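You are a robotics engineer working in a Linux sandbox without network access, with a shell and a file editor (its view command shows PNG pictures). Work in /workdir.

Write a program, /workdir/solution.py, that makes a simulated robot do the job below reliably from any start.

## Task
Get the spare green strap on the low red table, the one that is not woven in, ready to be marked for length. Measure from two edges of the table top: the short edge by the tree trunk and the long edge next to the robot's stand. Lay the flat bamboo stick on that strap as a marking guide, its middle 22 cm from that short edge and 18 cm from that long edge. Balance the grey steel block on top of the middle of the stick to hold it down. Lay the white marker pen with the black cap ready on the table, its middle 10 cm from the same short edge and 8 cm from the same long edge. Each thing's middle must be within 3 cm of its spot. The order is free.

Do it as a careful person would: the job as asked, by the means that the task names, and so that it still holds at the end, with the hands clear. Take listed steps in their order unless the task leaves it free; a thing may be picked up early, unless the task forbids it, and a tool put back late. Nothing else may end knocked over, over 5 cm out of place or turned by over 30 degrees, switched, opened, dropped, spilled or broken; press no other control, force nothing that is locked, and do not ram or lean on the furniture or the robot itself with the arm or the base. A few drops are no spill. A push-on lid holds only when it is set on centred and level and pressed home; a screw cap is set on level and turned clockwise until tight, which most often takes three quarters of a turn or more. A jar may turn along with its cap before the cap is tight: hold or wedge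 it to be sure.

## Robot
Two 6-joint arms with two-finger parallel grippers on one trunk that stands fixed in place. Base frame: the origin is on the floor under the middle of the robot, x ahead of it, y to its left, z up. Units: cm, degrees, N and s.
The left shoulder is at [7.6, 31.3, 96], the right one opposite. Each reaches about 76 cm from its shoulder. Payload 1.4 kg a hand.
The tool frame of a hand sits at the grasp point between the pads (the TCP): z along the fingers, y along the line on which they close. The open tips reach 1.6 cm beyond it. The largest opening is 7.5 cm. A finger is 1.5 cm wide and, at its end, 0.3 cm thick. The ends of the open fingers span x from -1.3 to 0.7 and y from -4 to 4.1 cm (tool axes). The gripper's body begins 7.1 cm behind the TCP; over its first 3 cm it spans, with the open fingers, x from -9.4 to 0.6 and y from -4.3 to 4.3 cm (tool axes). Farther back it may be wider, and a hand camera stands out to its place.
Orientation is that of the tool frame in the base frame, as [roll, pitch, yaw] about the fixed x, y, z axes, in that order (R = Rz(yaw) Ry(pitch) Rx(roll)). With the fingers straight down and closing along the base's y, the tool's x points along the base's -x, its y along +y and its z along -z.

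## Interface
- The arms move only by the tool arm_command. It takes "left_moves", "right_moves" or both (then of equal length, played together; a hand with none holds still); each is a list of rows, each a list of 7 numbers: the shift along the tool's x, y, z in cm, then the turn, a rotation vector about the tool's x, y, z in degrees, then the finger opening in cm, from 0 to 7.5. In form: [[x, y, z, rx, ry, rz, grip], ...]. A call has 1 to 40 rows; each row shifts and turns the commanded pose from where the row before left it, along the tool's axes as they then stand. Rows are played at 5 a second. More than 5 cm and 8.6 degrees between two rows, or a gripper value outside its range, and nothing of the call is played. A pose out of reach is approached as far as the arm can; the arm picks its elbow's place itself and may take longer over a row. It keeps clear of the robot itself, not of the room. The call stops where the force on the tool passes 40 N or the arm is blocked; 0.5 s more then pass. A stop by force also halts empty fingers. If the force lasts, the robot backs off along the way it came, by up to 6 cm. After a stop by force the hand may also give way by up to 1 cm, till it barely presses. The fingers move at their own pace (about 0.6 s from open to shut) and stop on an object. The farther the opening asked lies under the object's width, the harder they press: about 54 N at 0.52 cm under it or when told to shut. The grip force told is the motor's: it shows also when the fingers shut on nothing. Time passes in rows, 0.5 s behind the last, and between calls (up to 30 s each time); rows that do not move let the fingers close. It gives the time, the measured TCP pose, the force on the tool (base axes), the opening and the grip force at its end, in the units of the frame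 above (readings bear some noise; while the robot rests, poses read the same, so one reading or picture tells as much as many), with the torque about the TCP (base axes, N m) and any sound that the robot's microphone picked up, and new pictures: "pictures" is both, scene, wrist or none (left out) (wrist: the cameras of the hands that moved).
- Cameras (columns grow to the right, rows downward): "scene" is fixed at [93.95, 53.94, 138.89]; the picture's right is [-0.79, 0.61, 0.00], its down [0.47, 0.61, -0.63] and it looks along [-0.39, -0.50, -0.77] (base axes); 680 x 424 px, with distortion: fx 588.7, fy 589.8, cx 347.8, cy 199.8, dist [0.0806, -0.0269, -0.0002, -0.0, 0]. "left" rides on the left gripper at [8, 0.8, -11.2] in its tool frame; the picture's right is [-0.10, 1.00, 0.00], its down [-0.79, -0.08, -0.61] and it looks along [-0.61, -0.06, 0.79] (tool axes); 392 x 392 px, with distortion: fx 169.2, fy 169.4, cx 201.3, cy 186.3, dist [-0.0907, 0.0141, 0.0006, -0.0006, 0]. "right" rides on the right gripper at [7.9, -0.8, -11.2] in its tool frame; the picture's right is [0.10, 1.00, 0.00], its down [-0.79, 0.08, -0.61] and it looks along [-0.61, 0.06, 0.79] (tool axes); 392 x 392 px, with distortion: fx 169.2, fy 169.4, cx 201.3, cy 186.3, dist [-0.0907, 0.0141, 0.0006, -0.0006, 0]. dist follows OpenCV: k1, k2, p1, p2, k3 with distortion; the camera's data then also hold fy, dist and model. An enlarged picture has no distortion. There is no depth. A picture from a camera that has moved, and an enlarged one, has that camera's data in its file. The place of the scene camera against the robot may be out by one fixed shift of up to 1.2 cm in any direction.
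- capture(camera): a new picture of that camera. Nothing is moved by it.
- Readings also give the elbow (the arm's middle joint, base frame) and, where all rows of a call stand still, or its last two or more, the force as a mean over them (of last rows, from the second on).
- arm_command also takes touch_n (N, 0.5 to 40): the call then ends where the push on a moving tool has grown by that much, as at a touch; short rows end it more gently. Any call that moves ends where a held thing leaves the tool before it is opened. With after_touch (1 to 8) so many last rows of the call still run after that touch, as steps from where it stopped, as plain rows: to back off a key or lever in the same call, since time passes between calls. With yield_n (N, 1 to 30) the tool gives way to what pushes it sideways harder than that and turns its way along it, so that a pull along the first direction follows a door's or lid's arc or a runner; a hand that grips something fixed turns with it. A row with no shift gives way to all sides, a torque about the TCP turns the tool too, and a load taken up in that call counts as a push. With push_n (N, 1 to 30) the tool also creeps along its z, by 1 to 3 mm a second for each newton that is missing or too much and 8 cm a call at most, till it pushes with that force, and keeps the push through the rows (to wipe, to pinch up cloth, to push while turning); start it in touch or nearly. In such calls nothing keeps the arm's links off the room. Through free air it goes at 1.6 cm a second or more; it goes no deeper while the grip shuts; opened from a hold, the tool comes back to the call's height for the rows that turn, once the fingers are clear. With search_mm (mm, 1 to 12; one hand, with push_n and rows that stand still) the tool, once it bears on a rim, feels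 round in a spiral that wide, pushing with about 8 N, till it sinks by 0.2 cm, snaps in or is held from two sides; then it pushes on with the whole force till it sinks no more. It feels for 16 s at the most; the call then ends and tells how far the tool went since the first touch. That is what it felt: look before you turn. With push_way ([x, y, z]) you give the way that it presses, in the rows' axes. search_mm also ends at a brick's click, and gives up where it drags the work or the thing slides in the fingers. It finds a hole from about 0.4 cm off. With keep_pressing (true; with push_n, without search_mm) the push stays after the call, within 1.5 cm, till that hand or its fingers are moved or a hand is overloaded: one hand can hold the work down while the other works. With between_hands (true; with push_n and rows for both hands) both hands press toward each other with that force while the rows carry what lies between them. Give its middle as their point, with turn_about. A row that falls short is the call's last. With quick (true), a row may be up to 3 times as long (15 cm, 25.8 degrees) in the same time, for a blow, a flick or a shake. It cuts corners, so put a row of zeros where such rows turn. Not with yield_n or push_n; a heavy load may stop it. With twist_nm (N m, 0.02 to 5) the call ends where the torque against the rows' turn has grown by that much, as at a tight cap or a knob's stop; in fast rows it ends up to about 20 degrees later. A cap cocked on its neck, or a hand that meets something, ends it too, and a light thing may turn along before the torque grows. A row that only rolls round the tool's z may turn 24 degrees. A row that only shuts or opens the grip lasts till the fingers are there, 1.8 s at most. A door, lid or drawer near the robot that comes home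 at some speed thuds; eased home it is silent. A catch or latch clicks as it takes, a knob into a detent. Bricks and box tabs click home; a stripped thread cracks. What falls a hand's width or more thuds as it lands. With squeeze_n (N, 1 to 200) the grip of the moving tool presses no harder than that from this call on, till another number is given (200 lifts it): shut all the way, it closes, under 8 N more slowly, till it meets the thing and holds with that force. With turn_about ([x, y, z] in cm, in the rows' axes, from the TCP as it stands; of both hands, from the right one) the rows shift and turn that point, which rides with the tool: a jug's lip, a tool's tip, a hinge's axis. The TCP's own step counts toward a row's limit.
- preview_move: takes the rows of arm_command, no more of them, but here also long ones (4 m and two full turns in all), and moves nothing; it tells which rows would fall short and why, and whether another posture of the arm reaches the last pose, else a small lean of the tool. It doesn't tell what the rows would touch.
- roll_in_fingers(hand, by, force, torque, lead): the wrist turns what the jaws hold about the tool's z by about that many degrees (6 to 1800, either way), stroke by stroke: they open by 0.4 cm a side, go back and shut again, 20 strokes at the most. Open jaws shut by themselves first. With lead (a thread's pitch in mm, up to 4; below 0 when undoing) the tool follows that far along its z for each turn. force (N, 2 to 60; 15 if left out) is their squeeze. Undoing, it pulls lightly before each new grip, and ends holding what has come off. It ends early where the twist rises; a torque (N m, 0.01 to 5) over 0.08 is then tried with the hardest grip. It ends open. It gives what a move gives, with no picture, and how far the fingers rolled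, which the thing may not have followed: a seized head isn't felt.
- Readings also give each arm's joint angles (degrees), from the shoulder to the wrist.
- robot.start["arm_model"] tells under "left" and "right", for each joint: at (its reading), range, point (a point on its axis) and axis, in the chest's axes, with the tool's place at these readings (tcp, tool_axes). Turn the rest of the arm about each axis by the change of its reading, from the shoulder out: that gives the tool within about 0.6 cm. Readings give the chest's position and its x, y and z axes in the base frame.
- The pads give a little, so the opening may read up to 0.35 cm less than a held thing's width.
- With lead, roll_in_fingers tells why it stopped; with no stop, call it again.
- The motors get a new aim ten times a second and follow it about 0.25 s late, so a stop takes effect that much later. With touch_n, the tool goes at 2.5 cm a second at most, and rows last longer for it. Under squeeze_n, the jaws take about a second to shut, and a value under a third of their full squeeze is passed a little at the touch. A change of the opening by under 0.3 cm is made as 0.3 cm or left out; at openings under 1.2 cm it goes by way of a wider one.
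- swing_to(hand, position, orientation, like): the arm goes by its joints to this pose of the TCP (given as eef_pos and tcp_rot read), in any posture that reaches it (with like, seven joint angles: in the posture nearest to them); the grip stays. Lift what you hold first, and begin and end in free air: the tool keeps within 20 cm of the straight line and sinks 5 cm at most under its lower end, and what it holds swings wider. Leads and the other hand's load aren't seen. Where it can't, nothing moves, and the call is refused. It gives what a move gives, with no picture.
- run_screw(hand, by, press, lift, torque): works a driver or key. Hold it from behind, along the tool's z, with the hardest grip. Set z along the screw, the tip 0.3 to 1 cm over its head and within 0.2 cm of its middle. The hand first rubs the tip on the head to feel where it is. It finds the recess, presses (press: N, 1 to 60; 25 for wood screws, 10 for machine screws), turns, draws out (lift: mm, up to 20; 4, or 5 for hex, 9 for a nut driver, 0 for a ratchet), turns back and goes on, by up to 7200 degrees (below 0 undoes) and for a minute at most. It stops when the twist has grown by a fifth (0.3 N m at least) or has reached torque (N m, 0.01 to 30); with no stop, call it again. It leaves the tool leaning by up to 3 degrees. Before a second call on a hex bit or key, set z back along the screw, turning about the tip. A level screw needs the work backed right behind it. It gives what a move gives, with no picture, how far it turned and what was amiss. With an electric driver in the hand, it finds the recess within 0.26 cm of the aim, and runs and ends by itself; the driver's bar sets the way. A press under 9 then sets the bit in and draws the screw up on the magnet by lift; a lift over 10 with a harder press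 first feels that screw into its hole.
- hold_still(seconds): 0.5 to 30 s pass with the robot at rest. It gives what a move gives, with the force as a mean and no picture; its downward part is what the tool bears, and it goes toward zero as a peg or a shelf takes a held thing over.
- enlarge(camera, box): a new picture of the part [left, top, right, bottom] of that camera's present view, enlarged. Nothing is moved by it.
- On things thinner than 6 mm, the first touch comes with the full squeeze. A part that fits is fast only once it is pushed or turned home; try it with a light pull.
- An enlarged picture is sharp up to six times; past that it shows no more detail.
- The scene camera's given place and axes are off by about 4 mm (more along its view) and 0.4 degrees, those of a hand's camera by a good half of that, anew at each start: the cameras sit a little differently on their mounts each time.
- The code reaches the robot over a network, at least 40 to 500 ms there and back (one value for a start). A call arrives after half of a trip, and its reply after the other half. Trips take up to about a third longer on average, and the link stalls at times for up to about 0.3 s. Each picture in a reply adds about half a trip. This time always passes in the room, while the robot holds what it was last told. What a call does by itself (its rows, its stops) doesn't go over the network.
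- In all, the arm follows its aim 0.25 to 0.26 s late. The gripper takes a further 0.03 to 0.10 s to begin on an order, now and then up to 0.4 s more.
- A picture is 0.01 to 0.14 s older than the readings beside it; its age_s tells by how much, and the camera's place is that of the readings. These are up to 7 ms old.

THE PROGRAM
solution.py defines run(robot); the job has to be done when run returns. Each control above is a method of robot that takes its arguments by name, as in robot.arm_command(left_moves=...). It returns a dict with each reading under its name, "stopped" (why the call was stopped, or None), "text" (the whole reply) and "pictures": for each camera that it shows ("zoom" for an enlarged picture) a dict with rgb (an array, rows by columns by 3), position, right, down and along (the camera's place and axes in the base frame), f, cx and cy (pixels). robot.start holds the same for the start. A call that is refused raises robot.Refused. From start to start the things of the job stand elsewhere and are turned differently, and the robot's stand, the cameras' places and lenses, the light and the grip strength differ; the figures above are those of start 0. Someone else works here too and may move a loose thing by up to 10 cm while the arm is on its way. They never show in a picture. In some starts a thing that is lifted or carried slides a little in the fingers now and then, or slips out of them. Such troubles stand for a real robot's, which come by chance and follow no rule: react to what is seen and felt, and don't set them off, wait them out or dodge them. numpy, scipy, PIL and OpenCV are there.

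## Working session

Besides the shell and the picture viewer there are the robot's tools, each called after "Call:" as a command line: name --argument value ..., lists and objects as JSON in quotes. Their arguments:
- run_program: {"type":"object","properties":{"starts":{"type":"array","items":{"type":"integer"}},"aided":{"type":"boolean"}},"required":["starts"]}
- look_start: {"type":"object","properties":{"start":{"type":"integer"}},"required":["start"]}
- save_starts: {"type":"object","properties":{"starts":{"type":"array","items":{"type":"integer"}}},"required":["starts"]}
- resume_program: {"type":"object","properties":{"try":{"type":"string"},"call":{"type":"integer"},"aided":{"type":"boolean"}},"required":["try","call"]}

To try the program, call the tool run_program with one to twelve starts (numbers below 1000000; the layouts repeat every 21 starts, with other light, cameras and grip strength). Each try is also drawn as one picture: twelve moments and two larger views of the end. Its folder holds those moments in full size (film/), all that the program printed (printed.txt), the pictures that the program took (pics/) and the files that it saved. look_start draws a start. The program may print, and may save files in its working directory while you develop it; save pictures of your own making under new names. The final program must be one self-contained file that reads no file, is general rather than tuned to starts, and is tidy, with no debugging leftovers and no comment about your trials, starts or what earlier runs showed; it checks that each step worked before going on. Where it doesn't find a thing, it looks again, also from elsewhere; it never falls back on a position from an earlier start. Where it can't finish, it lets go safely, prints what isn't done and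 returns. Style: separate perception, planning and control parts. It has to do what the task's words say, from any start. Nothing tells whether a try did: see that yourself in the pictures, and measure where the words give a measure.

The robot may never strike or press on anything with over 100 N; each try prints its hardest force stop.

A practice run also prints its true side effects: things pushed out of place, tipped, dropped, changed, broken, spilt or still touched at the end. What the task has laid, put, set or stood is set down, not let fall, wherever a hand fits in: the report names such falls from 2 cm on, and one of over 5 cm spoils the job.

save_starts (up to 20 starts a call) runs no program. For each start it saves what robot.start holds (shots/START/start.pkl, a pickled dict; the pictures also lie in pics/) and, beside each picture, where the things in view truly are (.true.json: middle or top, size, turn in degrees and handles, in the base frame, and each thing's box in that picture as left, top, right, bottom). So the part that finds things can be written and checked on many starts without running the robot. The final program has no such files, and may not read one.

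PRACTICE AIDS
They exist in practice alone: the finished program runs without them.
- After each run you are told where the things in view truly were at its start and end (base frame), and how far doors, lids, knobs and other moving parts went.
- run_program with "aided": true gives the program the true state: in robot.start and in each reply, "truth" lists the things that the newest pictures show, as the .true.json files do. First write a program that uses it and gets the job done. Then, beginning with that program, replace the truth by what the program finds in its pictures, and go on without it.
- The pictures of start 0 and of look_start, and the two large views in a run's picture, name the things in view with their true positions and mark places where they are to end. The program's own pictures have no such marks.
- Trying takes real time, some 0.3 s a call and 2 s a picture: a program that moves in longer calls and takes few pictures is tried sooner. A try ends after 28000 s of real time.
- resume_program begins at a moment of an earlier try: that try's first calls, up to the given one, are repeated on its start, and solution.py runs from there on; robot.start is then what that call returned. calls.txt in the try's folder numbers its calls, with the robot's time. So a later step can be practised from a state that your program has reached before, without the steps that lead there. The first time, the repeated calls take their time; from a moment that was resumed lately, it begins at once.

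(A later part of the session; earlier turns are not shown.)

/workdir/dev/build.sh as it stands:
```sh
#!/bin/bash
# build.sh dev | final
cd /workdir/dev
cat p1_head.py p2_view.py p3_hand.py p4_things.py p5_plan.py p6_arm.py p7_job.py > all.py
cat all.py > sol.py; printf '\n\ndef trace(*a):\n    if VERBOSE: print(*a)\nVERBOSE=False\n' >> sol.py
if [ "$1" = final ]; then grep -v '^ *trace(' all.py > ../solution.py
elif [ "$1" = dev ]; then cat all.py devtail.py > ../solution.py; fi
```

```bash
cd /workdir/dev && ./build.sh final && cp ../solution.py solution_v22.py && grep -n "trace" ../solution.py; awk 'length>120' ../solution.py | wc -l; wc ../solution.py; sed -n 1,450p ../solution.py
```

```text
0
 1372  8248 67029 ../solution.py
"""Lay the bamboo stick on the spare strap, balance the steel block on it, lay the pen ready.

Lengths are in cm, angles in degrees.  Nearly everything is worked out in the table's frame:
its origin is the middle of the top, x leads across it away from the robot's stand, y along it
toward the tree trunk (the left end, seen from the stand), z up.
"""
from copy import copy
from dataclasses import dataclass, replace

import cv2
import numpy as np
from scipy import ndimage
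from scipy.spatial.transform import Rotation

HANDS = ("left", "right")
TOP = np.array([44.0, 63.0])        # the table top, across and along
CORNER_RADIUS = 3.3
SKIRT_DEPTH = 4.5
SIZE = {"stick": (18.0, 2.2, 0.7), "block": (12.0, 4.0, 2.5), "pen": (13.5, 1.8, 1.8),
        "strap": (36.0, 1.5, 0.1)}  # of the spare strap, the stretch round the stick's spot


def spot(from_short_edge, from_long_edge):
    return np.array([from_long_edge - TOP[0] / 2, TOP[1] / 2 - from_short_edge])


STICK_SPOT = spot(22.0, 18.0)
PEN_SPOT = spot(10.0, 8.0)


# ------------------------------------------------------------------ geometry

def pose(rotation=np.eye(3), position=(0.0, 0.0, 0.0)):
    matrix = np.eye(4)
    matrix[:3, :3], matrix[:3, 3] = rotation, position
    return matrix


def turn(vector):
    return Rotation.from_rotvec(vector, degrees=True).as_matrix()


def turn_vector(rotation):
    return Rotation.from_matrix(rotation).as_rotvec(degrees=True)


def apply(matrix, points):
    return np.asarray(points, float) @ matrix[:3, :3].T + matrix[:3, 3]


def nudged(matrix, change, pivot=None):
    """The pose shifted by change[:3] and turned by change[3:] about the pivot (its own origin)."""
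    pivot = matrix[:3, 3] if pivot is None else pivot
    rotation = turn(change[3:])
    return pose(rotation, pivot - rotation @ pivot + change[:3]) @ matrix


def direction(yaw):
    return np.array([np.cos(np.radians(yaw)), np.sin(np.radians(yaw))])


def bearing(vector):
    return np.degrees(np.arctan2(vector[1], vector[0]))


def wrap(angle, period=360.0):
    return (angle + period / 2) % period - period / 2


def at_height(xy, z):
    xy = np.asarray(xy, float)
    return np.concatenate([xy, np.broadcast_to(z, xy.shape[:-1])[..., None]], axis=-1)


def box_corners(xs, ys, zs):
    return np.array([[x, y, z] for x in xs for y in ys for z in zs], float)


def inside_table(xy):
    """How far points lie inside the edges of the table top."""
    return np.min(TOP / 2 - np.abs(np.asarray(xy)[..., :2]), axis=-1)


@dataclass(frozen=True)
class Thing:
    """A thing that lies flat.  Its yaw leads along it, for the pen toward the cap."""
    name: str
    xy: np.ndarray
    yaw: float
    foot: float = 0.0

    @property
    def frame(self):
        return pose(turn([0, 0, self.yaw]), [*self.xy, self.foot])

    @property
    def top(self):
        return self.foot + SIZE[self.name][2]

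    def shifted(self, along, across):
        return replace(self, xy=self.xy + along * direction(self.yaw) + across * direction(self.yaw + 90))

    def corners(self, margin=0.0):
        length, width, height = SIZE[self.name]
        sides = np.array([-1.0, 1.0])
        return apply(self.frame, box_corners(sides * (length / 2 + margin), sides * (width / 2 + margin), (0, height)))

    def local(self, xy):
        """Points as (along, across) from the thing's middle."""
        along = direction(self.yaw)
        return (np.asarray(xy)[..., :2] - self.xy) @ np.array([along, [-along[1], along[0]]]).T

    def distance(self, xy):
        """How far points lie outside the thing's footprint (below 0 inside)."""
        beyond = np.abs(self.local(xy)) - np.array(SIZE[self.name][:2]) / 2
        return np.linalg.norm(np.maximum(beyond, 0), axis=-1) + np.minimum(beyond.max(axis=-1), 0)

    def rim(self):
        length, width, _ = SIZE[self.name]
        points = [[x, y, 0] for x in np.linspace(-length / 2, length / 2, 13) for y in (-width / 2, 0, width / 2)]
        return apply(self.frame, points)[:, :2]

    def gap(self, other):
        return min(self.distance(other.rim()).min(), other.distance(self.rim()).min())


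# ------------------------------------------------------------------ perception

LEAST_FIT, GOOD_FIT, SURE_FIT = 0.45, 0.6, 0.75     # shares of a model's edges that are found in the picture


def ramp(value, low, high):
    return np.clip((value - low) / (high - low), 0, 1)


def colour_classes(rgb):
    """For each pixel, how much it looks like the red top, a green strap, bamboo, white or black."""
    image = cv2.GaussianBlur(rgb.astype(np.float32), (0, 0), 0.6)
    r, g, b = cv2.split(image)
    level = r + g + 20
    redness = (r - g - 1.5 * np.maximum(g - b, 0)) / level
    nearby = cv2.blur(cv2.dilate(cv2.blur(redness, (3, 3)), np.ones((11, 11), np.uint8)), (11, 11))
    red = ramp(redness / np.maximum(nearby, 0.25), 0.2, 0.7)
    green = ramp((g - r) / level, 0.05, 0.16)
    yellow = ramp((np.minimum(r, g) - b) / level, 0.045, 0.095) * ramp(r - g, -8, 4) * (1 - red)
    grey = np.clip(1 - red - green - yellow, 0, 1)
    table_level = np.median(r[redness > 0.25]) if np.any(redness > 0.25) else 150.0
    light = g / table_level
    return {"red": red, "green": green, "yellow": yellow, "grey": grey,
            "white": grey * ramp(light, 0.45, 0.8),
            "black": ramp(r / table_level, 0.7, 0.45) * (1 - green) * ramp(redness, 0.4, 0.2)}


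def sample(image, pixels):
    return ndimage.map_coordinates(image, [pixels[..., 1], pixels[..., 0]], order=1, mode="nearest")


class View:
    """A picture with its camera's pose, its colour classes and the part that nothing hides."""

    def __init__(self, picture):
        self.rgb = picture["rgb"]
        self.focal = np.array([picture["f"], picture.get("fy", picture["f"])])
        self.centre = np.array([picture["cx"], picture["cy"]])
        self.lens = np.array(picture.get("dist", np.zeros(5)), float)
        self.pose = camera_pose(picture)
        self.colour = colour_classes(self.rgb)
        self.clear = np.zeros(self.rgb.shape[:2], np.uint8)
        self.clear[2:-2, 2:-2] = 1

    @property
    def eye(self):
        return self.pose[:3, 3]

    def project(self, points, camera=None):
        camera = self.pose if camera is None else camera
        local = (points - camera[:3, 3]) @ camera[:3, :3]
        flat = local[..., :2] / np.maximum(local[..., 2:], 1e-3)
        flat = flat / np.maximum(np.linalg.norm(flat, axis=-1, keepdims=True) / 2.5, 1)
        x, y = flat[..., 0], flat[..., 1]
        k1, k2, p1, p2, k3 = self.lens
        r2 = x * x + y * y
        gain = 1 + r2 * (k1 + r2 * (k2 + r2 * k3))
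        bent = np.stack([x * gain + 2 * p1 * x * y + p2 * (r2 + 2 * x * x),
                         y * gain + 2 * p2 * x * y + p1 * (r2 + 2 * y * y)], axis=-1)
        return bent * self.focal + self.centre

    def cast(self, pixels, z):
        """Where the rays through these pixels meet the level z."""
        bent = ((np.asarray(pixels, float) - self.centre) / self.focal).reshape(-1, 1, 2)
        flat = cv2.undistortPoints(bent, np.eye(3), self.lens).reshape(-1, 2)
        rays = at_height(flat, 1.0) @ self.pose[:3, :3].T
        return self.eye + rays * ((z - self.eye[2]) / np.minimum(rays[:, 2:], -1e-3))

    def shows(self, pixels):
        rows = np.clip(np.rint(pixels[..., 1]).astype(int), 0, self.clear.shape[0] - 1)
        columns = np.clip(np.rint(pixels[..., 0]).astype(int), 0, self.clear.shape[1] - 1)
        return self.clear[rows, columns] > 0

    def outline(self, corners):
        """The mask of a convex body."""
        mask = np.zeros_like(self.clear)
        starts, ends = corners[:, None, None], corners[None, :, None]
        points = (starts + (ends - starts) * np.linspace(0, 1, 5)[:, None]).reshape(-1, 3)
        points = points[(points - self.eye) @ self.pose[:3, 2] > 0.5]
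        if len(points) > 2:
            cv2.fillConvexPoly(mask, cv2.convexHull(np.rint(self.project(points)).astype(np.int32)), 1)
        return mask

    def masked(self, keep):
        view = copy(self)
        view.clear = self.clear * keep
        return view

    def without(self, bodies):
        """The view less these convex bodies and a little round them."""
        covered = sum((self.outline(corners) for corners in bodies), np.zeros_like(self.clear))
        return self.masked(cv2.dilate(covered, np.ones((7, 7), np.uint8)) == 0)

    def over_table(self):
        """The view less all that has the floor or the room behind it."""
        pixels = np.indices(self.clear.shape)[::-1].reshape(2, -1).T
        return self.masked(inside_table(self.cast(pixels, 0.0)).reshape(self.clear.shape) > 0.3)


def camera_pose(picture):
    axes = np.array([picture["right"], picture["down"], picture["along"]], float).T
    return pose(Rotation.from_matrix(axes).as_matrix(), picture["position"])


@dataclass
class Edges:
    """Points on edges, each with the edge's run and the way from its inner to its outer side."""
    points: np.ndarray
    run: np.ndarray
    outward: np.ndarray

    def __add__(self, other):
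        return Edges(*(np.vstack(pair) for pair in zip(vars(self).values(), vars(other).values())))

    def __getitem__(self, which):
        return Edges(*(part[which] for part in vars(self).values()))

    def moved(self, matrix):
        return Edges(apply(matrix, self.points), self.run @ matrix[:3, :3].T, self.outward @ matrix[:3, :3].T)

    @staticmethod
    def level(points, outward):
        outward = at_height(outward, 0.0)
        return Edges(np.asarray(points, float), np.cross([0, 0, 1.0], outward), outward)


def find_edges(view, field, edges, camera, reach, swell):
    """Look across each expected edge, by up to reach cm, for where the field falls outward.

    Gives the pixels found, the edges' normals in the picture, the pixels per cm and the trust in each."""
    pixels = view.project(edges.points, camera)
    run = view.project(edges.points + 0.1 * edges.run, camera) - pixels
    normal = run[:, ::-1] * [1, -1] / (np.linalg.norm(run, axis=1, keepdims=True) + 1e-9)
    scale = 10 * np.sum((view.project(edges.points + 0.1 * edges.outward, camera) - pixels) * normal, axis=1)
    normal, scale = normal * np.sign(scale)[:, None], np.abs(scale)
    pixels = pixels + swell * normal
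    span = np.clip(reach * scale, 2, 30)
    share = np.linspace(-1, 1, 25)
    line = pixels[:, None] + (span[:, None] * share)[..., None] * normal[:, None]
    step = normal[:, None] * np.clip(0.12 * scale, 1.2, 3)[:, None, None]
    fall = (sample(field, line - step) - sample(field, line + step)) * view.shows(line - step) * view.shows(line + step)
    best = np.argmax(fall * (1 - 0.4 * share ** 2), axis=1)
    strength = fall[np.arange(len(best)), best]
    apart = np.abs(share - share[best][:, None]) * span[:, None]
    weight = np.maximum(fall - 0.6 * strength[:, None], 0) * (apart < 2.5 * np.linalg.norm(step, axis=-1)) + 1e-9
    offset = span * (weight @ share) / weight.sum(axis=1)
    trust = ramp(strength, 0.2, 0.5) * view.shows(pixels) * (scale > 0.7)
    return pixels + offset[:, None] * normal, normal, scale, trust


def fit_edges(view, field, model, start, spread, reaches, slack=0.1):
    """Fit model(x) -> (edges, camera pose) to a picture, x being drawn to 0 within spread.

    Blur makes all edges seem to lie a little in or out; that swell is fitted along with x.
    Gives x and the share of the edges in view that were found where the model has them."""
    x, spread = np.r_[start, 0.0], np.r_[spread, 1.0]
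    for reach in reaches:
        edges, camera = model(x[:-1])
        found, normal, scale, trust = find_edges(view, field, edges, camera, reach, x[-1])
        noise = np.hypot(0.5, max(slack, 0.3 * reach) * scale)

        def misfit(values):
            moved, moved_camera = model(values[:-1])
            return (np.sum((view.project(moved.points, moved_camera) - found) * normal, axis=1) + values[-1]) / noise

        error = misfit(x)
        slope = np.stack([(misfit(x + 0.01 * unit) - error) / 0.01 for unit in np.eye(len(x))], axis=1)
        change = np.zeros(len(x))
        for softness in (12, 6, 3, 2, 2):
            weight = 0.25 * trust / (1 + (error + slope @ change) ** 2 / softness) ** 2
            change = -np.linalg.solve(slope.T * weight @ slope + np.diag(spread ** -2.0),
                                      slope.T @ (weight * error) + x / spread ** 2)
        x = x + change
    in_view = view.shows(view.project(edges.points, camera)) & (scale > 0.7)
    matched = trust * (np.abs(error + slope @ change) < 2)
    return x[:-1], matched.sum() / max(in_view.sum(), 12)


def search(score, spread, rounds=6, count=300):
    """The x near 0 with the best score, by a cloud of trials that shrinks round the best ones."""
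    random = np.random.default_rng(0)
    best = np.zeros((1, len(spread)))
    for stage in range(rounds):
        parents = best[random.integers(len(best), size=count * (3 if stage == 0 else 1))]
        trials = np.vstack([best, parents + random.normal(size=parents.shape) * spread * 0.62 ** stage])
        best = trials[np.argsort([-score(x) for x in trials])[:max(24 - 4 * stage, 4)]]
    return best[0]


def table_edges(eye):
    """The table's outline as seen from a point: the top's far edges, the skirt's foot on the near sides."""
    half = TOP / 2 - CORNER_RADIUS
    core, outward = [], []
    for quarter in range(4):
        out, ahead = direction(90 * quarter), direction(90 * quarter + 90)
        reach = np.abs(ahead) @ half
        for along in np.linspace(-reach, reach, int(reach * 1.5)):
            core.append(out * half + ahead * along)
            outward.append(out)
        for angle in (18, 36, 54, 72):
            core.append((out + ahead) * half)
            outward.append(direction(90 * quarter + angle))
    core, outward = np.array(core), np.array(outward)
    facing = np.sum((eye[:2] - core) * outward, axis=1) > CORNER_RADIUS
    return Edges.level(at_height(core + outward * CORNER_RADIUS, np.where(facing, -SKIRT_DEPTH, -0.2)), outward)


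def unbroken(red):
    """The red top as it would look without the narrow things on it, whose sides could be taken for its edge."""
    return cv2.morphologyEx(red, cv2.MORPH_CLOSE, np.ones((19, 19), np.uint8))


def edge_contrast(view, red, edges, camera, step):
    inner = view.project(edges.points - step * edges.outward, camera)
    outer = view.project(edges.points + step * edges.outward, camera)
    seen = view.shows(inner) & view.shows(outer)
    return np.sum((sample(red, inner) - sample(red, outer)) * seen) / (seen.sum() + 0.15 * len(seen))


def find_table(picture):
    """The table's frame in the base frame, from a picture of the scene camera, and how well it fits."""
    view = View(picture)
    red = view.colour["red"]
    solid = cv2.morphologyEx((unbroken(red) > 0.5).astype(np.uint8), cv2.MORPH_OPEN,
                             cv2.getStructuringElement(cv2.MORPH_ELLIPSE, (41, 41)))
    count, labels, stats, _ = cv2.connectedComponentsWithStats(solid)
    if count < 2:
        return None, 0.0
    pixels = np.argwhere(labels == 1 + np.argmax(stats[1:, cv2.CC_STAT_AREA]))[::15, ::-1]
    shadow = cv2.convexHull(view.cast(pixels, 0.0)[:, :2].astype(np.float32))
    corners = cv2.boxPoints(cv2.minAreaRect(shadow))
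    middle = at_height(corners.mean(axis=0), 0.0)
    middle = view.eye + (middle - view.eye) * np.sqrt(np.prod(TOP + 1) / cv2.contourArea(shadow))
    ray = (middle - view.eye) / np.linalg.norm(middle - view.eye)
    side = bearing(middle) + wrap(bearing(corners[1] - corners[0]) - bearing(middle), 90)
    soft = cv2.GaussianBlur(unbroken(red), (0, 0), 2)

    def frame(x):
        return pose(turn([0, 0, side + x[3]]), middle + np.r_[x[:2], 0] + x[2] * ray)

    def model(x):
        return edges, np.linalg.inv(frame(x)) @ view.pose

    def score(x):
        return sum(edge_contrast(view, soft, *model(x), step) for step in (1.0, 3.0))

    edges = table_edges(apply(np.linalg.inv(frame(np.zeros(4))), view.eye))
    x = search(score, np.array([3.0, 3.0, 6.0, 6.0]))
    edges = table_edges(model(x)[1][:3, 3])
    x, quality = fit_edges(view, red, model, x, np.full(4, 30.0), (1.5, 1.0, 0.7, 0.5), slack=0.2)
    return frame(x), quality


def hand_parts(opening):
    """The two fingers and the gripper's body, each as the corners of a convex solid in the tool's frame."""
    inner = opening / 2
    fingers = [np.vstack([box_corners((-0.9, 0.4), side * np.array([inner, inner + 0.3]), (1.6,)),
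                          box_corners((-5.8, -0.2), side * np.array([inner - 0.3, inner + 3.6]), (-6.6,))])
               for side in (-1, 1)]
    return fingers + [box_corners((-9.4, 0.8), (-6.5, 6.5), (-7.1, -16.0))]


def settle_view(view, landmarks, pivot, spread):
    """A hand camera's pose corrected so that the table's edges and landmarks fall in place, and how well they do."""
    guess, red = view.pose, view.colour["red"]
    soft = cv2.GaussianBlur(red if landmarks else unbroken(red), (0, 0), 1.5)
    widenings = (1.0,) if landmarks else (1.0, 1.5, 2.2)
    landmarks = table_edges(view.eye) + landmarks if landmarks else table_edges(view.eye)
    landmarks = landmarks[(landmarks.points - view.eye) @ guess[:3, 2] > 3.0]
    few = landmarks[::max(len(landmarks.points) // 250, 1)]

    def model(x):
        return landmarks, nudged(guess, x, pivot)

    def score(x):
        camera = nudged(guess, x, pivot)
        contrast = sum(edge_contrast(view, soft, few, camera, step) for step in (0.6, 2.0))
        return contrast - 0.01 * np.sum((x / spread) ** 2)

    def fit(x):
        return fit_edges(view, red, model, x, spread, (1.2, 0.9, 0.7, 0.5, 0.4), slack=0.12)

    trials = [fit(np.zeros(6))]
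    for widening in widenings:
        trials.append(fit(search(score, widening * spread)))
        x, quality = max(trials, key=lambda trial: trial[1])
        if quality > SURE_FIT:
            break
    return nudged(guess, x, pivot), quality


class Plan:
    """A raster over the table top, for pictures redrawn as seen from straight above."""
    CELL = 0.2
    xs, ys = (np.arange(-half, half, 0.2) for half in TOP / 2 + 4)
    xy = np.stack(np.meshgrid(xs, ys, indexing="ij"), axis=-1)

    @classmethod
    def draw(cls, view, names, z):
        """The named colour classes at level z, and how well the view shows each cell."""
        points = at_height(cls.xy, z)
        pixels = view.project(points).astype(np.float32)
        ray = view.eye - points
        weight = view.shows(pixels) * view.focal[0] * ray[..., 2] / np.sum(ray ** 2, axis=-1)
        layers = [cv2.remap(view.colour[name], pixels, None, cv2.INTER_LINEAR) for name in names]
        return layers, weight.astype(np.float32) ** 2

    @classmethod
    def merge(cls, views, names, z):
        """The named colour classes at level z as all the views show them, and the cells that are seen."""
        drawn = [cls.draw(view, names, z) for view in views]
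        total = sum(weight for _, weight in drawn)
        merged = [sum(layers[k] * weight for layers, weight in drawn) / (total + 1e-6) for k in range(len(names))]
        return merged, total > 1.0

    @classmethod
    def at(cls, layer, xy):
        return sample(layer, (np.asarray(xy)[..., ::-1] - [cls.ys[0], cls.xs[0]]) / cls.CELL)


# How each thing looks from above: (colour class, from, to along its length).
LOOKS = {"stick": [("yellow", -9.0, 9.0)], "block": [("grey", -6.0, 6.0)],
         "pen": [("white", -5.7, 1.8), ("black", 2.3, 6.6)]}
LEAST_MATCH = {"stick": 0.42, "block": 0.64, "pen": 0.45}
```

```bash
cd /workdir && sed -n 451,930p solution.py
```

```text
# How far a fit may stray from its start: along, across, in yaw, in height and in pitch.
ROUGHLY_KNOWN, WELL_KNOWN = (1.5, 1.5, 6.0, 0.01, 0.01), (1.5, 1.5, 1.2, 0.01, 0.01)


def match_thing(views, name, foot=0.0):
    """The place on the table that shows most of the thing, and how much it looks like it (1 at best)."""
    height, parts = SIZE[name][2], LOOKS[name]
    layers, seen = Plan.merge(views, [part[0] for part in parts], foot + (height if name == "block" else 0.7 * height))
    layers = [layer[::2, ::2] * seen[::2, ::2] for layer in layers]
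    seen, xy = seen[::2, ::2].astype(np.float32), Plan.xy[::2, ::2]
    steps = np.arange(-28, 29) * 2 * Plan.CELL
    window = np.stack(np.meshgrid(steps, steps, indexing="ij"), axis=-1)

    def spread(layer, region):
        return cv2.filter2D(layer, -1, (region / region.sum()).astype(np.float32), borderType=cv2.BORDER_CONSTANT)

    def mean(layer, region, least):
        return spread(layer, region) / np.maximum(spread(seen, region), least)

    matches = []
    for yaw in np.arange(0, 360 if name == "pen" else 180, 5.0):
        shape = Thing(name, np.zeros(2), yaw)
        along, outside = shape.local(window)[..., 0], shape.distance(window)
        body, ring = ramp(outside, 0.0, -0.4), ramp(np.abs(outside - 1.0), 0.7, 0.3)
        scores = [mean(layer, body * (along >= start) * (along <= end), 0.3 if name == "stick" else 0.6)
                  - 0.8 * mean(layer, ring * (along > start - 1.6) * (along < end + 1.6), 0.3)
                  for layer, (_, start, end) in zip(layers, parts)]
        score = np.where(inside_table(xy) > 1.0, (np.min(scores, axis=0) + np.mean(scores, axis=0)) / 2, -1)
        merit = score * (1 + 0.4 * spread(seen, body))
        cell = np.unravel_index(np.argmax(merit), merit.shape)
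        matches.append((merit[cell], Thing(name, xy[cell], yaw, foot), float(score[cell])))
    return max(matches, key=lambda match: match[0])[1:]


def thing_edges(thing, eye):
    """The edges of a thing that stand out when seen from a point, in the thing's own frame."""
    length, width, height = SIZE[thing.name]
    eye = apply(np.linalg.inv(thing.frame), eye)
    xs = np.linspace(-1, 1, 36) * (length / 2 - 0.4)
    half = np.interp(np.abs(xs), (7.0, 9.0), (0.98, 0.62)) if thing.name == "stick" else np.full(len(xs), width / 2)
    points, outward = [], []
    for side in (-1, 1):
        ys, z = side * half, 0.0 if thing.name == "stick" and side * eye[1] > width / 2 else height
        if thing.name == "pen":
            toward = np.arctan2(eye[1], eye[2] - height / 2)
            ys, z = ys * np.cos(toward), (1 - side * np.sin(toward)) * height / 2
        points += [[x, y, z] for x, y in zip(xs, ys)]
        outward += [[0, side]] * len(xs)
        z = 0.0 if side * eye[0] > length / 2 and thing.name != "block" else height
        points += [[side * length / 2, y, z] for y in np.linspace(-1, 1, 10) * (1.5 if thing.name == "block" else 0.3)]
        outward += [[side, 0]] * 10
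    return Edges.level(points, np.array(outward, float))


def fit_thing(view, thing, spread=ROUGHLY_KNOWN):
    """The thing's place made exact from its edges, and the share of them that fit."""
    colour = view.colour
    field = {"stick": colour["yellow"], "block": 0.6 * colour["grey"] + 0.4 * colour["white"],
             "pen": np.maximum(colour["grey"], colour["black"])}[thing.name]
    edges = thing_edges(thing, view.eye)

    def shifted(x):
        return replace(thing.shifted(*x[:2]), yaw=thing.yaw + x[2], foot=thing.foot + x[3])

    def model(x):
        return edges.moved(shifted(x).frame @ pose(turn([0, x[4], 0]))), view.pose

    x, quality = fit_edges(view, field, model, np.zeros(5), spread, (1.2, 1.0, 0.8, 0.6, 0.4, 0.3), slack=0.08)
    return shifted(x), quality


def find_thing(views, name):
    """The thing, wherever it lies on the table, with the quality of its fit; (None, 0) if it is not seen."""
    rough, score = match_thing(views, name)
    return measure_thing(views, rough) if score > LEAST_MATCH[name] else (None, 0.0)


def measure_thing(views, rough, spread=ROUGHLY_KNOWN):
    """The fit of a roughly known thing in the view that shows it best, with its quality."""
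    def merit(view, quality):
        shown = view.shows(view.project(at_height(rough.rim(), rough.top))).mean()
        return quality * (shown + 0.3) / np.sum((view.eye[:2] - rough.xy) ** 2 + view.eye[2] ** 2 / 2)

    fits = [fit_thing(view, rough, spread) for view in views]
    return fits[np.argmax([merit(view, quality) for view, (_, quality) in zip(views, fits)])]


def find_again(view, thing):
    """The thing in a close view, or None if it is not about where it was."""
    fits = [fit_thing(view, thing)]
    rough, score = match_thing([view], thing.name, thing.foot)
    if score > LEAST_MATCH[thing.name]:
        fits.append(fit_thing(view, rough))
    found, quality = max(fits, key=lambda fit: fit[1])
    stayed = np.linalg.norm(found.xy - thing.xy) < 2.5 and abs(wrap(found.yaw - thing.yaw, 180)) < 12
    return found if quality > LEAST_FIT and stayed else None


def find_held(view, expected):
    """A thing between the fingers, where it may have slid down or along; as expected if it is not made out."""
    height = SIZE[expected.name][2]
    starts = [replace(expected.shifted(along, 0.0), foot=expected.foot - share * height)
              for along, share in ((0.0, 0.0), (0.0, 0.3), (0.0, 0.6), (-1.5, 0.0), (1.5, 0.0))]
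    fits = [fit_thing(view, start, (1.0, 0.3, 0.6, 0.25 * height, 4.0)) for start in starts]
    held, quality = max(fits, key=lambda fit: fit[1] - 0.04 * np.linalg.norm((fit[0].frame - expected.frame)[:3, 3]))
    return held if quality > LEAST_FIT else expected


def find_strap(views):
    """The green strap that passes the stick's spot, straightened over a stick's length; None if not seen."""
    (green,), seen = Plan.merge(views, ["green"], SIZE["strap"][2])
    seen = seen.astype(np.float32)
    alongs, offsets = np.arange(-16.0, 16.0, 0.5)[:, None, None], np.arange(-7.0, 7.01, 0.1)
    ridge = np.interp(np.abs(np.arange(-15, 16) * 0.1), (0.5, 1.0), (1.0, -1.0))

    def trial(yaw, bow):
        xy = STICK_SPOT + alongs * direction(yaw) + (offsets[:, None] + bow * alongs ** 2) * direction(yaw + 90)
        shown = Plan.at(seen, xy)
        profile = np.sum(Plan.at(green, xy) * shown, axis=0) / np.maximum(shown.sum(axis=0), 20)
        score = np.convolve(profile, ridge, "valid") / ridge[ridge > 0].sum()
        return score.max(), yaw, offsets[15 + np.argmax(score)] + 25 * bow

    _, rough, _ = max(trial(yaw, 0.0) for yaw in np.arange(-90.0, 90.0, 2.0))
    score, yaw, offset = max(trial(rough + more, bow)
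                             for more in np.arange(-5, 5.1, 0.5) for bow in np.arange(-5, 6) * 0.001)
    return Thing("strap", STICK_SPOT + offset * direction(yaw + 90), yaw) if score > 0.25 else None


def strap_edges(red, usable):
    """The straps' edges on the table top, as landmarks for the hand cameras."""
    red = cv2.GaussianBlur(red, (0, 0), 1.0)
    rise = np.stack(np.gradient(red, Plan.CELL), axis=-1)
    steep = np.linalg.norm(rise, axis=-1)
    cells = np.argwhere(usable & (np.abs(red - 0.5) < 0.15) & (steep > 0.7))
    cells = tuple(cells[np.unique(cells // 4, axis=0, return_index=True)[1]].T)
    outward = -rise[cells] / steep[cells][:, None]
    return Edges.level(at_height(Plan.xy[cells] + outward * ((red[cells] - 0.5) / steep[cells])[:, None], 0.1), outward)


@dataclass
class Layout:
    """All that lies on the table: the loose things, the spare strap, a raster of all straps and their edges."""
    stick: Thing
    block: Thing
    pen: Thing
    strap: Thing
    straps: np.ndarray
    landmarks: Edges
    worst_fit: float

    def others(self, name=None):
        return [thing for thing in (self.stick, self.block, self.pen) if thing.name != name]


def lies_on(thing, below):
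    along, across = np.abs(below.local(thing.xy))
    return along < SIZE[below.name][0] / 2 and across < SIZE[below.name][1] / 2 + 0.5


def find_stick(views, block, last_seen):
    """As find_thing, for the stick, which the block may hide: where it was last seen, or in line with the block."""
    if last_seen and lies_on(block, last_seen):
        stick, quality = measure_thing(views, last_seen, WELL_KNOWN)
        if quality > GOOD_FIT:
            return stick, quality
    in_the_open = find_thing(views, "stick")
    stick, quality = measure_thing(views, Thing("stick", block.xy, block.yaw))
    return (stick, quality) if in_the_open[1] < SURE_FIT < quality else in_the_open


def read_layout(views, earlier):
    """The layout that the views show, or else the name of what they do not show."""
    block, block_fit = find_thing(views, "block")
    if block is None:
        return "block"
    bare = [view.without([block.corners(0.2), replace(block, foot=0.8).corners(0.2)]) for view in views]
    stick, stick_fit = find_stick(bare, block, earlier and earlier.stick)
    pen, pen_fit = find_thing(bare, "pen")
    if stick is None or pen is None:
        return "pen" if stick else "stick"
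    bare = [view.without([stick.corners(0.2), pen.corners(0.2)]) for view in bare]
    strap = find_strap(bare)
    if strap is None:
        return "spare strap"
    stick = replace(stick, foot=strap.top if lies_on(stick, strap) else 0.0)
    if lies_on(block, stick):
        block = measure_thing(views, replace(block, foot=stick.top))[0]
    (red,), seen = Plan.merge(bare, ["red"], strap.top)
    usable = ndimage.binary_erosion(seen, iterations=4) & (inside_table(Plan.xy) > 1.5)
    return Layout(stick, block, pen, strap, (1 - red) * usable, strap_edges(red, usable),
                  min(stick_fit, block_fit, pen_fit))

# ------------------------------------------------------------------ planning
#
# A stance is a pose of the tool as (x, y, z, heading, tilt, lean): fingers down and closing across
# the heading, then tilted toward the heading, then leaned to its left.

YAW_AXIS = {"left": np.array([6.0, 30.0]), "right": np.array([6.0, -30.0])}
SHOULDER = np.array([2.0, 96.0])                # out from the yaw axis, and its height
ARM_LENGTH, UPPER_ARM, WRIST_LINK, ROLL_RANGE = 51.6, 26.4, 7.4, 108.0
BEAM_FRONT, BEAM_TOP = 22.5, 96.5               # an elbow behind and below these may meet the beam that bears the arms
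WRIST_IN_TOOL = np.array([-4.4, 0.0, -16.63])
FINGERS_DOWN = np.diag([-1.0, 1.0, -1.0])
UP = np.array([0, 0, 1.0, 0, 0, 0])

TIP_HEIGHT = {"stick": 0.0, "block": 0.6, "pen": 0.3}       # of the fingertips over a thing's foot
OPENING = {"stick": 5.0, "block": 7.0, "pen": 4.6}
OFFSETS = {"stick": np.arange(-6.0, 6.1, 1.5), "block": np.array([-1.5, 0.0, 1.5]), "pen": np.arange(-4.5, 4.6, 1.5)}
OFFSET_COST = {"stick": 0.025, "block": 0.8, "pen": 0.06}
LEANS = {"stick": (0.0,), "block": (0.0, -8.0, 8.0), "pen": (0.0, -7.0, 7.0, -14.0, 14.0)}
TILTS = np.arange(0.0, 41.0, 5.0)
MOST_TILT = {"stick": 40.0, "block": 30.0, "pen": 40.0}     # a heavy thing held out flat overtaxes the wrist
STRAP_COST = {"stick": 1.5, "block": 0.3, "pen": 1.0}       # of a finger that comes down on a strap
RELAY_COST = 4.0
CARRY_HEIGHT = {"stick": 4.0, "block": 3.0, "pen": 3.0}     # the long stick has to clear straps that curl up


def stance_turns(stances):
    angles = stances[..., [3, 5, 4]] * [1, 1, -1]
    turns = Rotation.from_euler("ZXY", angles.reshape(-1, 3), degrees=True).as_matrix()
    return turns.reshape(stances.shape[:-1] + (3, 3)) @ FINGERS_DOWN


def stance_pose(stance):
    return pose(stance_turns(stance), stance[:3])


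def pose_stance(tool):
    heading, lean, tilt = Rotation.from_matrix(tool[:3, :3] @ FINGERS_DOWN).as_euler("ZXY", degrees=True)
    return np.r_[tool[:3, 3], heading, -tilt, lean]


def posture(table, hand, stances):
    """The cm left till the arm is stretched, the wrist's roll, and the cm left between the elbow and the beam."""
    axes = table[:3, :3] @ stance_turns(stances)
    wrist = apply(table, stances[..., :3]) + axes @ WRIST_IN_TOOL
    out = wrist[..., :2] - YAW_AXIS[hand]
    radius = np.linalg.norm(out, axis=-1)
    outward, upward = np.einsum("...i,...ij->...j", out / radius[..., None], axes[..., :2, :]), axes[..., 2, :]
    pitch = np.arctan2(outward[..., 2], -upward[..., 2])
    far = radius - WRIST_LINK * np.sin(pitch) - SHOULDER[0]
    high = wrist[..., 2] + WRIST_LINK * np.cos(pitch) - SHOULDER[1]
    span = np.hypot(far, high)
    hinge = outward * np.cos(pitch)[..., None] + upward * np.sin(pitch)[..., None]
    rise = np.arctan2(high, far) + np.arccos(np.minimum(span / ARM_LENGTH, 1.0))
    elbow_x = YAW_AXIS[hand][0] + (SHOULDER[0] + UPPER_ARM * np.cos(rise)) * out[..., 0] / radius
    elbow_room = np.maximum(elbow_x - BEAM_FRONT, SHOULDER[1] + UPPER_ARM * np.sin(rise) - BEAM_TOP)
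    return ARM_LENGTH - span, np.degrees(np.arctan2(hinge[..., 1], -hinge[..., 0])), elbow_room


def spare_reach(table, hand, stances):
    """The cm left till the arm is stretched; below 0 also where the wrist or the elbow has no room."""
    spare, roll, elbow_room = posture(table, hand, stances)
    return np.where((np.abs(roll) < ROLL_RANGE) & (elbow_room > 0), spare, -1.0)


def level(yaw):
    """The change of stance that is a level step of 1 cm."""
    return np.r_[direction(yaw), 0, 0, 0, 0]


def arm_bearing(table, hand, stance):
    """The bearing from the shoulder to the wrist."""
    shoulder = apply(np.linalg.inv(table), at_height(YAW_AXIS[hand], 0.0))
    return bearing(apply(stance_pose(stance), WRIST_IN_TOOL) - shoulder)


def within_reach(table, hand, stance):
    """The stance, drawn in toward the shoulder as far as the arm needs."""
    lack = max(0.1 - posture(table, hand, stance)[0], 0.0)
    return stance - 1.25 * lack * level(arm_bearing(table, hand, stance))


def grip_stances(name, xy, foot, heading, offset, tilt, lean):
    """The stances that pinch a thing at an offset along the heading from its middle (all broadcast)."""
    heading, offset, tilt, lean = np.broadcast_arrays(heading, offset, tilt, lean)
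    h, t, l = np.radians([heading, tilt, lean])
    ahead, left = offset - 0.7 * np.sin(t), -0.7 * np.sin(l)
    z = foot + TIP_HEIGHT[name] + 1.6 * np.cos(t) + 0.5 * np.sin(t) + np.abs(np.sin(l)) * SIZE[name][1] / 2
    parts = (xy[..., 0] + ahead * np.cos(h) - left * np.sin(h), xy[..., 1] + ahead * np.sin(h) + left * np.cos(h), z)
    return np.stack(np.broadcast_arrays(*parts, wrap(heading), tilt, lean), axis=-1)


@dataclass(frozen=True)
class Grip:
    heading: float
    offset: float
    tilt: float
    lean: float

    def stance(self, thing):
        """The stance for this grip on the thing, turned with it if it lies a little differently."""
        heading = self.heading + wrap(thing.yaw - self.heading, 180)
        return grip_stances(thing.name, thing.xy, thing.foot, heading, self.offset, self.tilt, self.lean)


@dataclass(frozen=True)
class Move:
    """One hand takes a thing with one grip and sets it down, as goal, with the same offset and tilt."""
    hand: str
    thing: Thing
    take: Grip
    goal: Thing
    give: Grip
    cost: float


class Planner:
    """Chooses hands, grips and places, from the table's frame and what lies on it.

    errors tell by how much each hand truly lies off its reading; failed are moves not to be repeated as they were."""

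    def __init__(self, table, straps, errors, failed):
        self.table, self.straps, self.errors, self.failed = table, straps, errors, failed

    def grip_costs(self, hand, places, obstacles, leans):
        """Over (place, offset, tilt): the cost of the best grip, with its heading and lean."""
        name = places[0].name
        xy = np.array([place.xy for place in places]).reshape(-1, 1, 1, 1, 1, 2)
        foot, yaw = np.array([(place.foot, place.yaw) for place in places]).T.reshape(2, -1, 1, 1, 1, 1)
        stances = grip_stances(name, xy, foot, yaw + np.array([[0.0], [180.0]]), OFFSETS[name][:, None, None, None],
                               TILTS[:, None, None], np.array(leans))
        spare = spare_reach(self.table, hand, stances - self.errors[hand])
        cost = 0.2 * np.maximum(4.5 - spare, 0) ** 2 + 3.0 * np.maximum(1.5 - spare, 0) ** 2
        cost = np.where(spare > -0.9, cost + 0.012 * stances[..., 5] ** 2, np.inf)
        ahead = np.moveaxis(direction(stances[..., 3]), 0, -1)
        for side in (-1, 1):
            for out in (SIZE[name][1] / 2 + 0.5, OPENING[name] / 2):
                finger = stances[..., :2] + side * out * ahead[..., ::-1] * [-1, 1]
                cost = cost + STRAP_COST[name] * Plan.at(self.straps, finger)
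                for other in obstacles:
                    cost = cost + 1.5 * np.maximum(1.8 - other.distance(finger), 0) ** 2
        behind = stances[..., :2] - 12 * ahead
        cost = cost + 0.05 * np.maximum(np.abs(behind[..., 1]) - TOP[1] / 2, 0)
        for other in obstacles:
            cost = cost + 0.3 * np.maximum(stances[..., 4] - 30, 0) * (other.distance(behind) < 4) * (other.top > 1.5)
        cost = cost.reshape(cost.shape[:3] + (-1,))
        choice = np.argmin(cost, axis=-1)[..., None]
        chosen = np.take_along_axis(stances.reshape(cost.shape + (6,)), choice[..., None], axis=-2)[..., 0, :]
        return cost.min(axis=-1), chosen[..., 3], chosen[..., 5]

    @staticmethod
    def style_costs(goal):
        """Over (offset, tilt): how awkward the grip is.  Stacking needs a good view, so a steep tool."""
        offsets = OFFSETS[goal.name][:, None]
        cost = OFFSET_COST[goal.name] * offsets ** 2 + 0.002 * (TILTS - 20) ** 2 + 8.0 * (TILTS > MOST_TILT[goal.name])
        return cost + (goal.foot > 0.05) * (0.08 * offsets ** 2 + 0.025 * np.maximum(TILTS - 25, 0) ** 2)

    def repeat_costs(self, hand, thing):
        """Over (offset, tilt): the cost of gripping the thing much as in a move that failed there."""
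        tried = [move.take for move in self.failed if move.hand == hand and move.thing.name == thing.name
                 and np.linalg.norm(move.thing.xy - thing.xy) < 2.0]
        offsets = OFFSETS[thing.name][:, None]
        return sum(0.5 + 1.5 * (np.abs(offsets - grip.offset) < 2) * (np.abs(TILTS - grip.tilt) < 8) for grip in tried)

    def best_move(self, thing, goals, goal_costs, obstacles):
        """The cheapest single move of the thing to one of the goals, or None."""
        moves = []
        for hand in HANDS:
            take, take_heading, lean = self.grip_costs(hand, [thing], obstacles, LEANS[thing.name])
            give, give_heading, _ = self.grip_costs(hand, goals, obstacles, (0.0,))
            cost = (take + give + self.style_costs(goals[0]) + self.repeat_costs(hand, thing)
                    + np.reshape(goal_costs, (-1, 1, 1)))
            k, i, j = np.unravel_index(np.argmin(cost), cost.shape)
            if np.isfinite(cost[k, i, j]):
                offset, tilt = OFFSETS[thing.name][i], TILTS[j]
                moves.append(Move(hand, thing, Grip(take_heading[0, i, j], offset, tilt, lean[0, i, j]),
                                  goals[k], Grip(give_heading[k, i, j], offset, tilt, 0.0), cost[k, i, j]))
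        return min(moves, key=lambda move: move.cost, default=None)

    def onward_costs(self, places, goals, goal_costs, obstacles):
        """For each place, the cost of the cheapest single move from there to one of the goals."""
        costs = []
        for hand in HANDS:
            take = self.grip_costs(hand, places, obstacles, (0.0,))[0]
            give = self.grip_costs(hand, goals, obstacles, (0.0,))[0] + np.reshape(goal_costs, (-1, 1, 1))
            costs.append((take + give.min(axis=0) + self.style_costs(goals[0])).min(axis=(1, 2)))
        return np.min(costs, axis=0)

    def free_places(self, thing, obstacles):
        """Places to rest a thing for a while, well inside the edges and clear of the rest, with their costs."""
        places, costs, near_straps = [], [], cv2.dilate(self.straps, np.ones((13, 13), np.uint8))
        for x in np.arange(-16.0, 8.0, 2.0):
            for y in np.arange(-26.0, 27.0, 2.0):
                for yaw in np.arange(-75.0, 91.0, 15.0):
                    place = Thing(thing.name, np.array([x, y]), yaw)
                    rim = place.rim()
                    edge = inside_table(rim).min()
                    gap = min([other.distance(rim).min() for other in obstacles], default=9.0)
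                    if edge > 1.5 and gap > 2.0:
                        places.append(place)
                        costs.append(5 * Plan.at(self.straps, rim).mean() + Plan.at(near_straps, rim).max()
                                     + 0.4 * max(4 - edge, 0) + 0.5 * max(4.5 - gap, 0)
                                     + 0.02 * np.linalg.norm(place.xy - thing.xy))
        best = np.argsort(costs)[:700]
        return [places[k] for k in best], np.array(costs)[best]

    def relay(self, thing, goals, goal_costs, obstacles, keep_clear=()):
        """A move to a resting place from which the thing can go on well to one of the goals."""
        places, costs = self.free_places(thing, [*obstacles, *keep_clear])
        if not places:
            return None
        onward = np.minimum(self.onward_costs(places, goals, goal_costs, obstacles), 30.0)
        return self.best_move(thing, places, costs + onward + RELAY_COST, obstacles)

    def bring(self, thing, goals, goal_costs, obstacles, keep_clear=()):
        """The first move of the cheaper way to a goal: straight there, or by a resting place."""
        direct = self.best_move(thing, goals, goal_costs, obstacles)
        if direct is not None and direct.cost < RELAY_COST + min(goal_costs):
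            return direct
        moves = [direct, self.relay(thing, goals, goal_costs, obstacles, keep_clear)]
        return min((move for move in moves if move), key=lambda move: move.cost, default=None)


@dataclass(frozen=True)
class Load:
    """A thing in a hand, as it was when the tool stood at the stance."""
    thing: Thing
    stance: np.ndarray

    def at(self, stance):
        turned = stance[3] - self.stance[3]
        xy = stance[:2] + turn([0, 0, turned])[:2, :2] @ (self.thing.xy - self.stance[:2])
        return Thing(self.thing.name, xy, self.thing.yaw + turned, self.thing.foot + stance[2] - self.stance[2])

    @staticmethod
    def pinched(thing, stance, play):
        """The load of a tool at the stance; the fingers hold it within play of their middle."""
        left = direction(stance[3] + 90)
        off = (thing.xy - stance[:2]) @ left
        return Load(replace(thing, xy=thing.xy - left * (off - np.clip(off, -play, play))), stance)

    def stance_for(self, goal, heading):
        """The stance, with about this heading, that holds the thing at the goal."""
        heading += wrap(goal.yaw - self.thing.yaw - heading + self.stance[3], 180)
        stance = np.r_[self.stance[:3], heading, self.stance[4], 0.0]
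        there = self.at(stance)
        return stance + np.r_[goal.xy - there.xy, goal.foot - there.foot, 0, 0, 0]


def carry_route(table, hand, load, start, end, obstacles):
    """Stances from above the start to above the end: low, over the table, round what is high if they can."""
    aside = level(bearing(end - start) + 90)
    count = int(max(np.linalg.norm((end - start)[:2]) / 6.0, abs(end[3] - start[3]) / 20.0)) + 1
    shares, ways = np.linspace(0, 1, 3 * count + 1)[:, None], (0, 0.35, 0.65, 1)
    routes = []
    for swerve in (0.0, -3.0, 3.0, -6.0, 6.0, -9.0, 9.0):
        for turns in (ways, (0, 1, 1, 1), (0, 0, 0, 1)):
            route = start + shares * (end - start) + np.interp(shares, ways, (0, swerve, swerve, 0)) * aside
            route[:, 3] = start[3] + np.interp(shares[:, 0], ways, turns) * (end[3] - start[3])
            carried = [load.at(stance) for stance in route]
            foot = max([CARRY_HEIGHT[load.thing.name]] + [other.top + 1.8 for other in obstacles for thing in carried
                                                          if other.distance(thing.rim()).min() < 1.5])
            route[:, 2] = load.stance[2] + foot - load.thing.foot
            edge = min(4.0, min(inside_table(thing.xy) for thing in carried))
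            short = np.maximum(1.0 - spare_reach(table, hand, route), 0).max()
            routes.append((foot - 0.7 * edge + 2 * short + 0.03 * abs(swerve) + 0.1 * (turns != ways), route[::3]))
    return min(routes, key=lambda entry: entry[0])[1]


def on_the_way(thing, goal):
    """The places that a thing sweeps over on the straight way to its goal."""
    shift, turned = goal.xy - thing.xy, wrap(goal.yaw - thing.yaw, 180)
    return [Thing(thing.name, thing.xy + share * shift, thing.yaw + share * turned) for share in (0.25, 0.5, 0.75, 1.0)]


def stick_goal(strap):
    """Along the spare strap and on it, as near to the stick's spot as the strap passes."""
    off = strap.xy - STICK_SPOT
    return Thing("stick", STICK_SPOT + off * min(1.0, 2.2 / max(np.linalg.norm(off), 1e-6)), strap.yaw, strap.top)


def block_goal(stick, strap):
    """On the stick's middle, a little toward the narrow strap that bears them both."""
    left = np.clip(-0.4 * strap.local(stick.xy)[1], -0.25, 0.25)
    return Thing("block", stick.xy + left * direction(strap.yaw + 90), stick.yaw, stick.top)


def on_stick(place):
    return place.name == "block" and place.foot > SIZE["stick"][2] / 2
```

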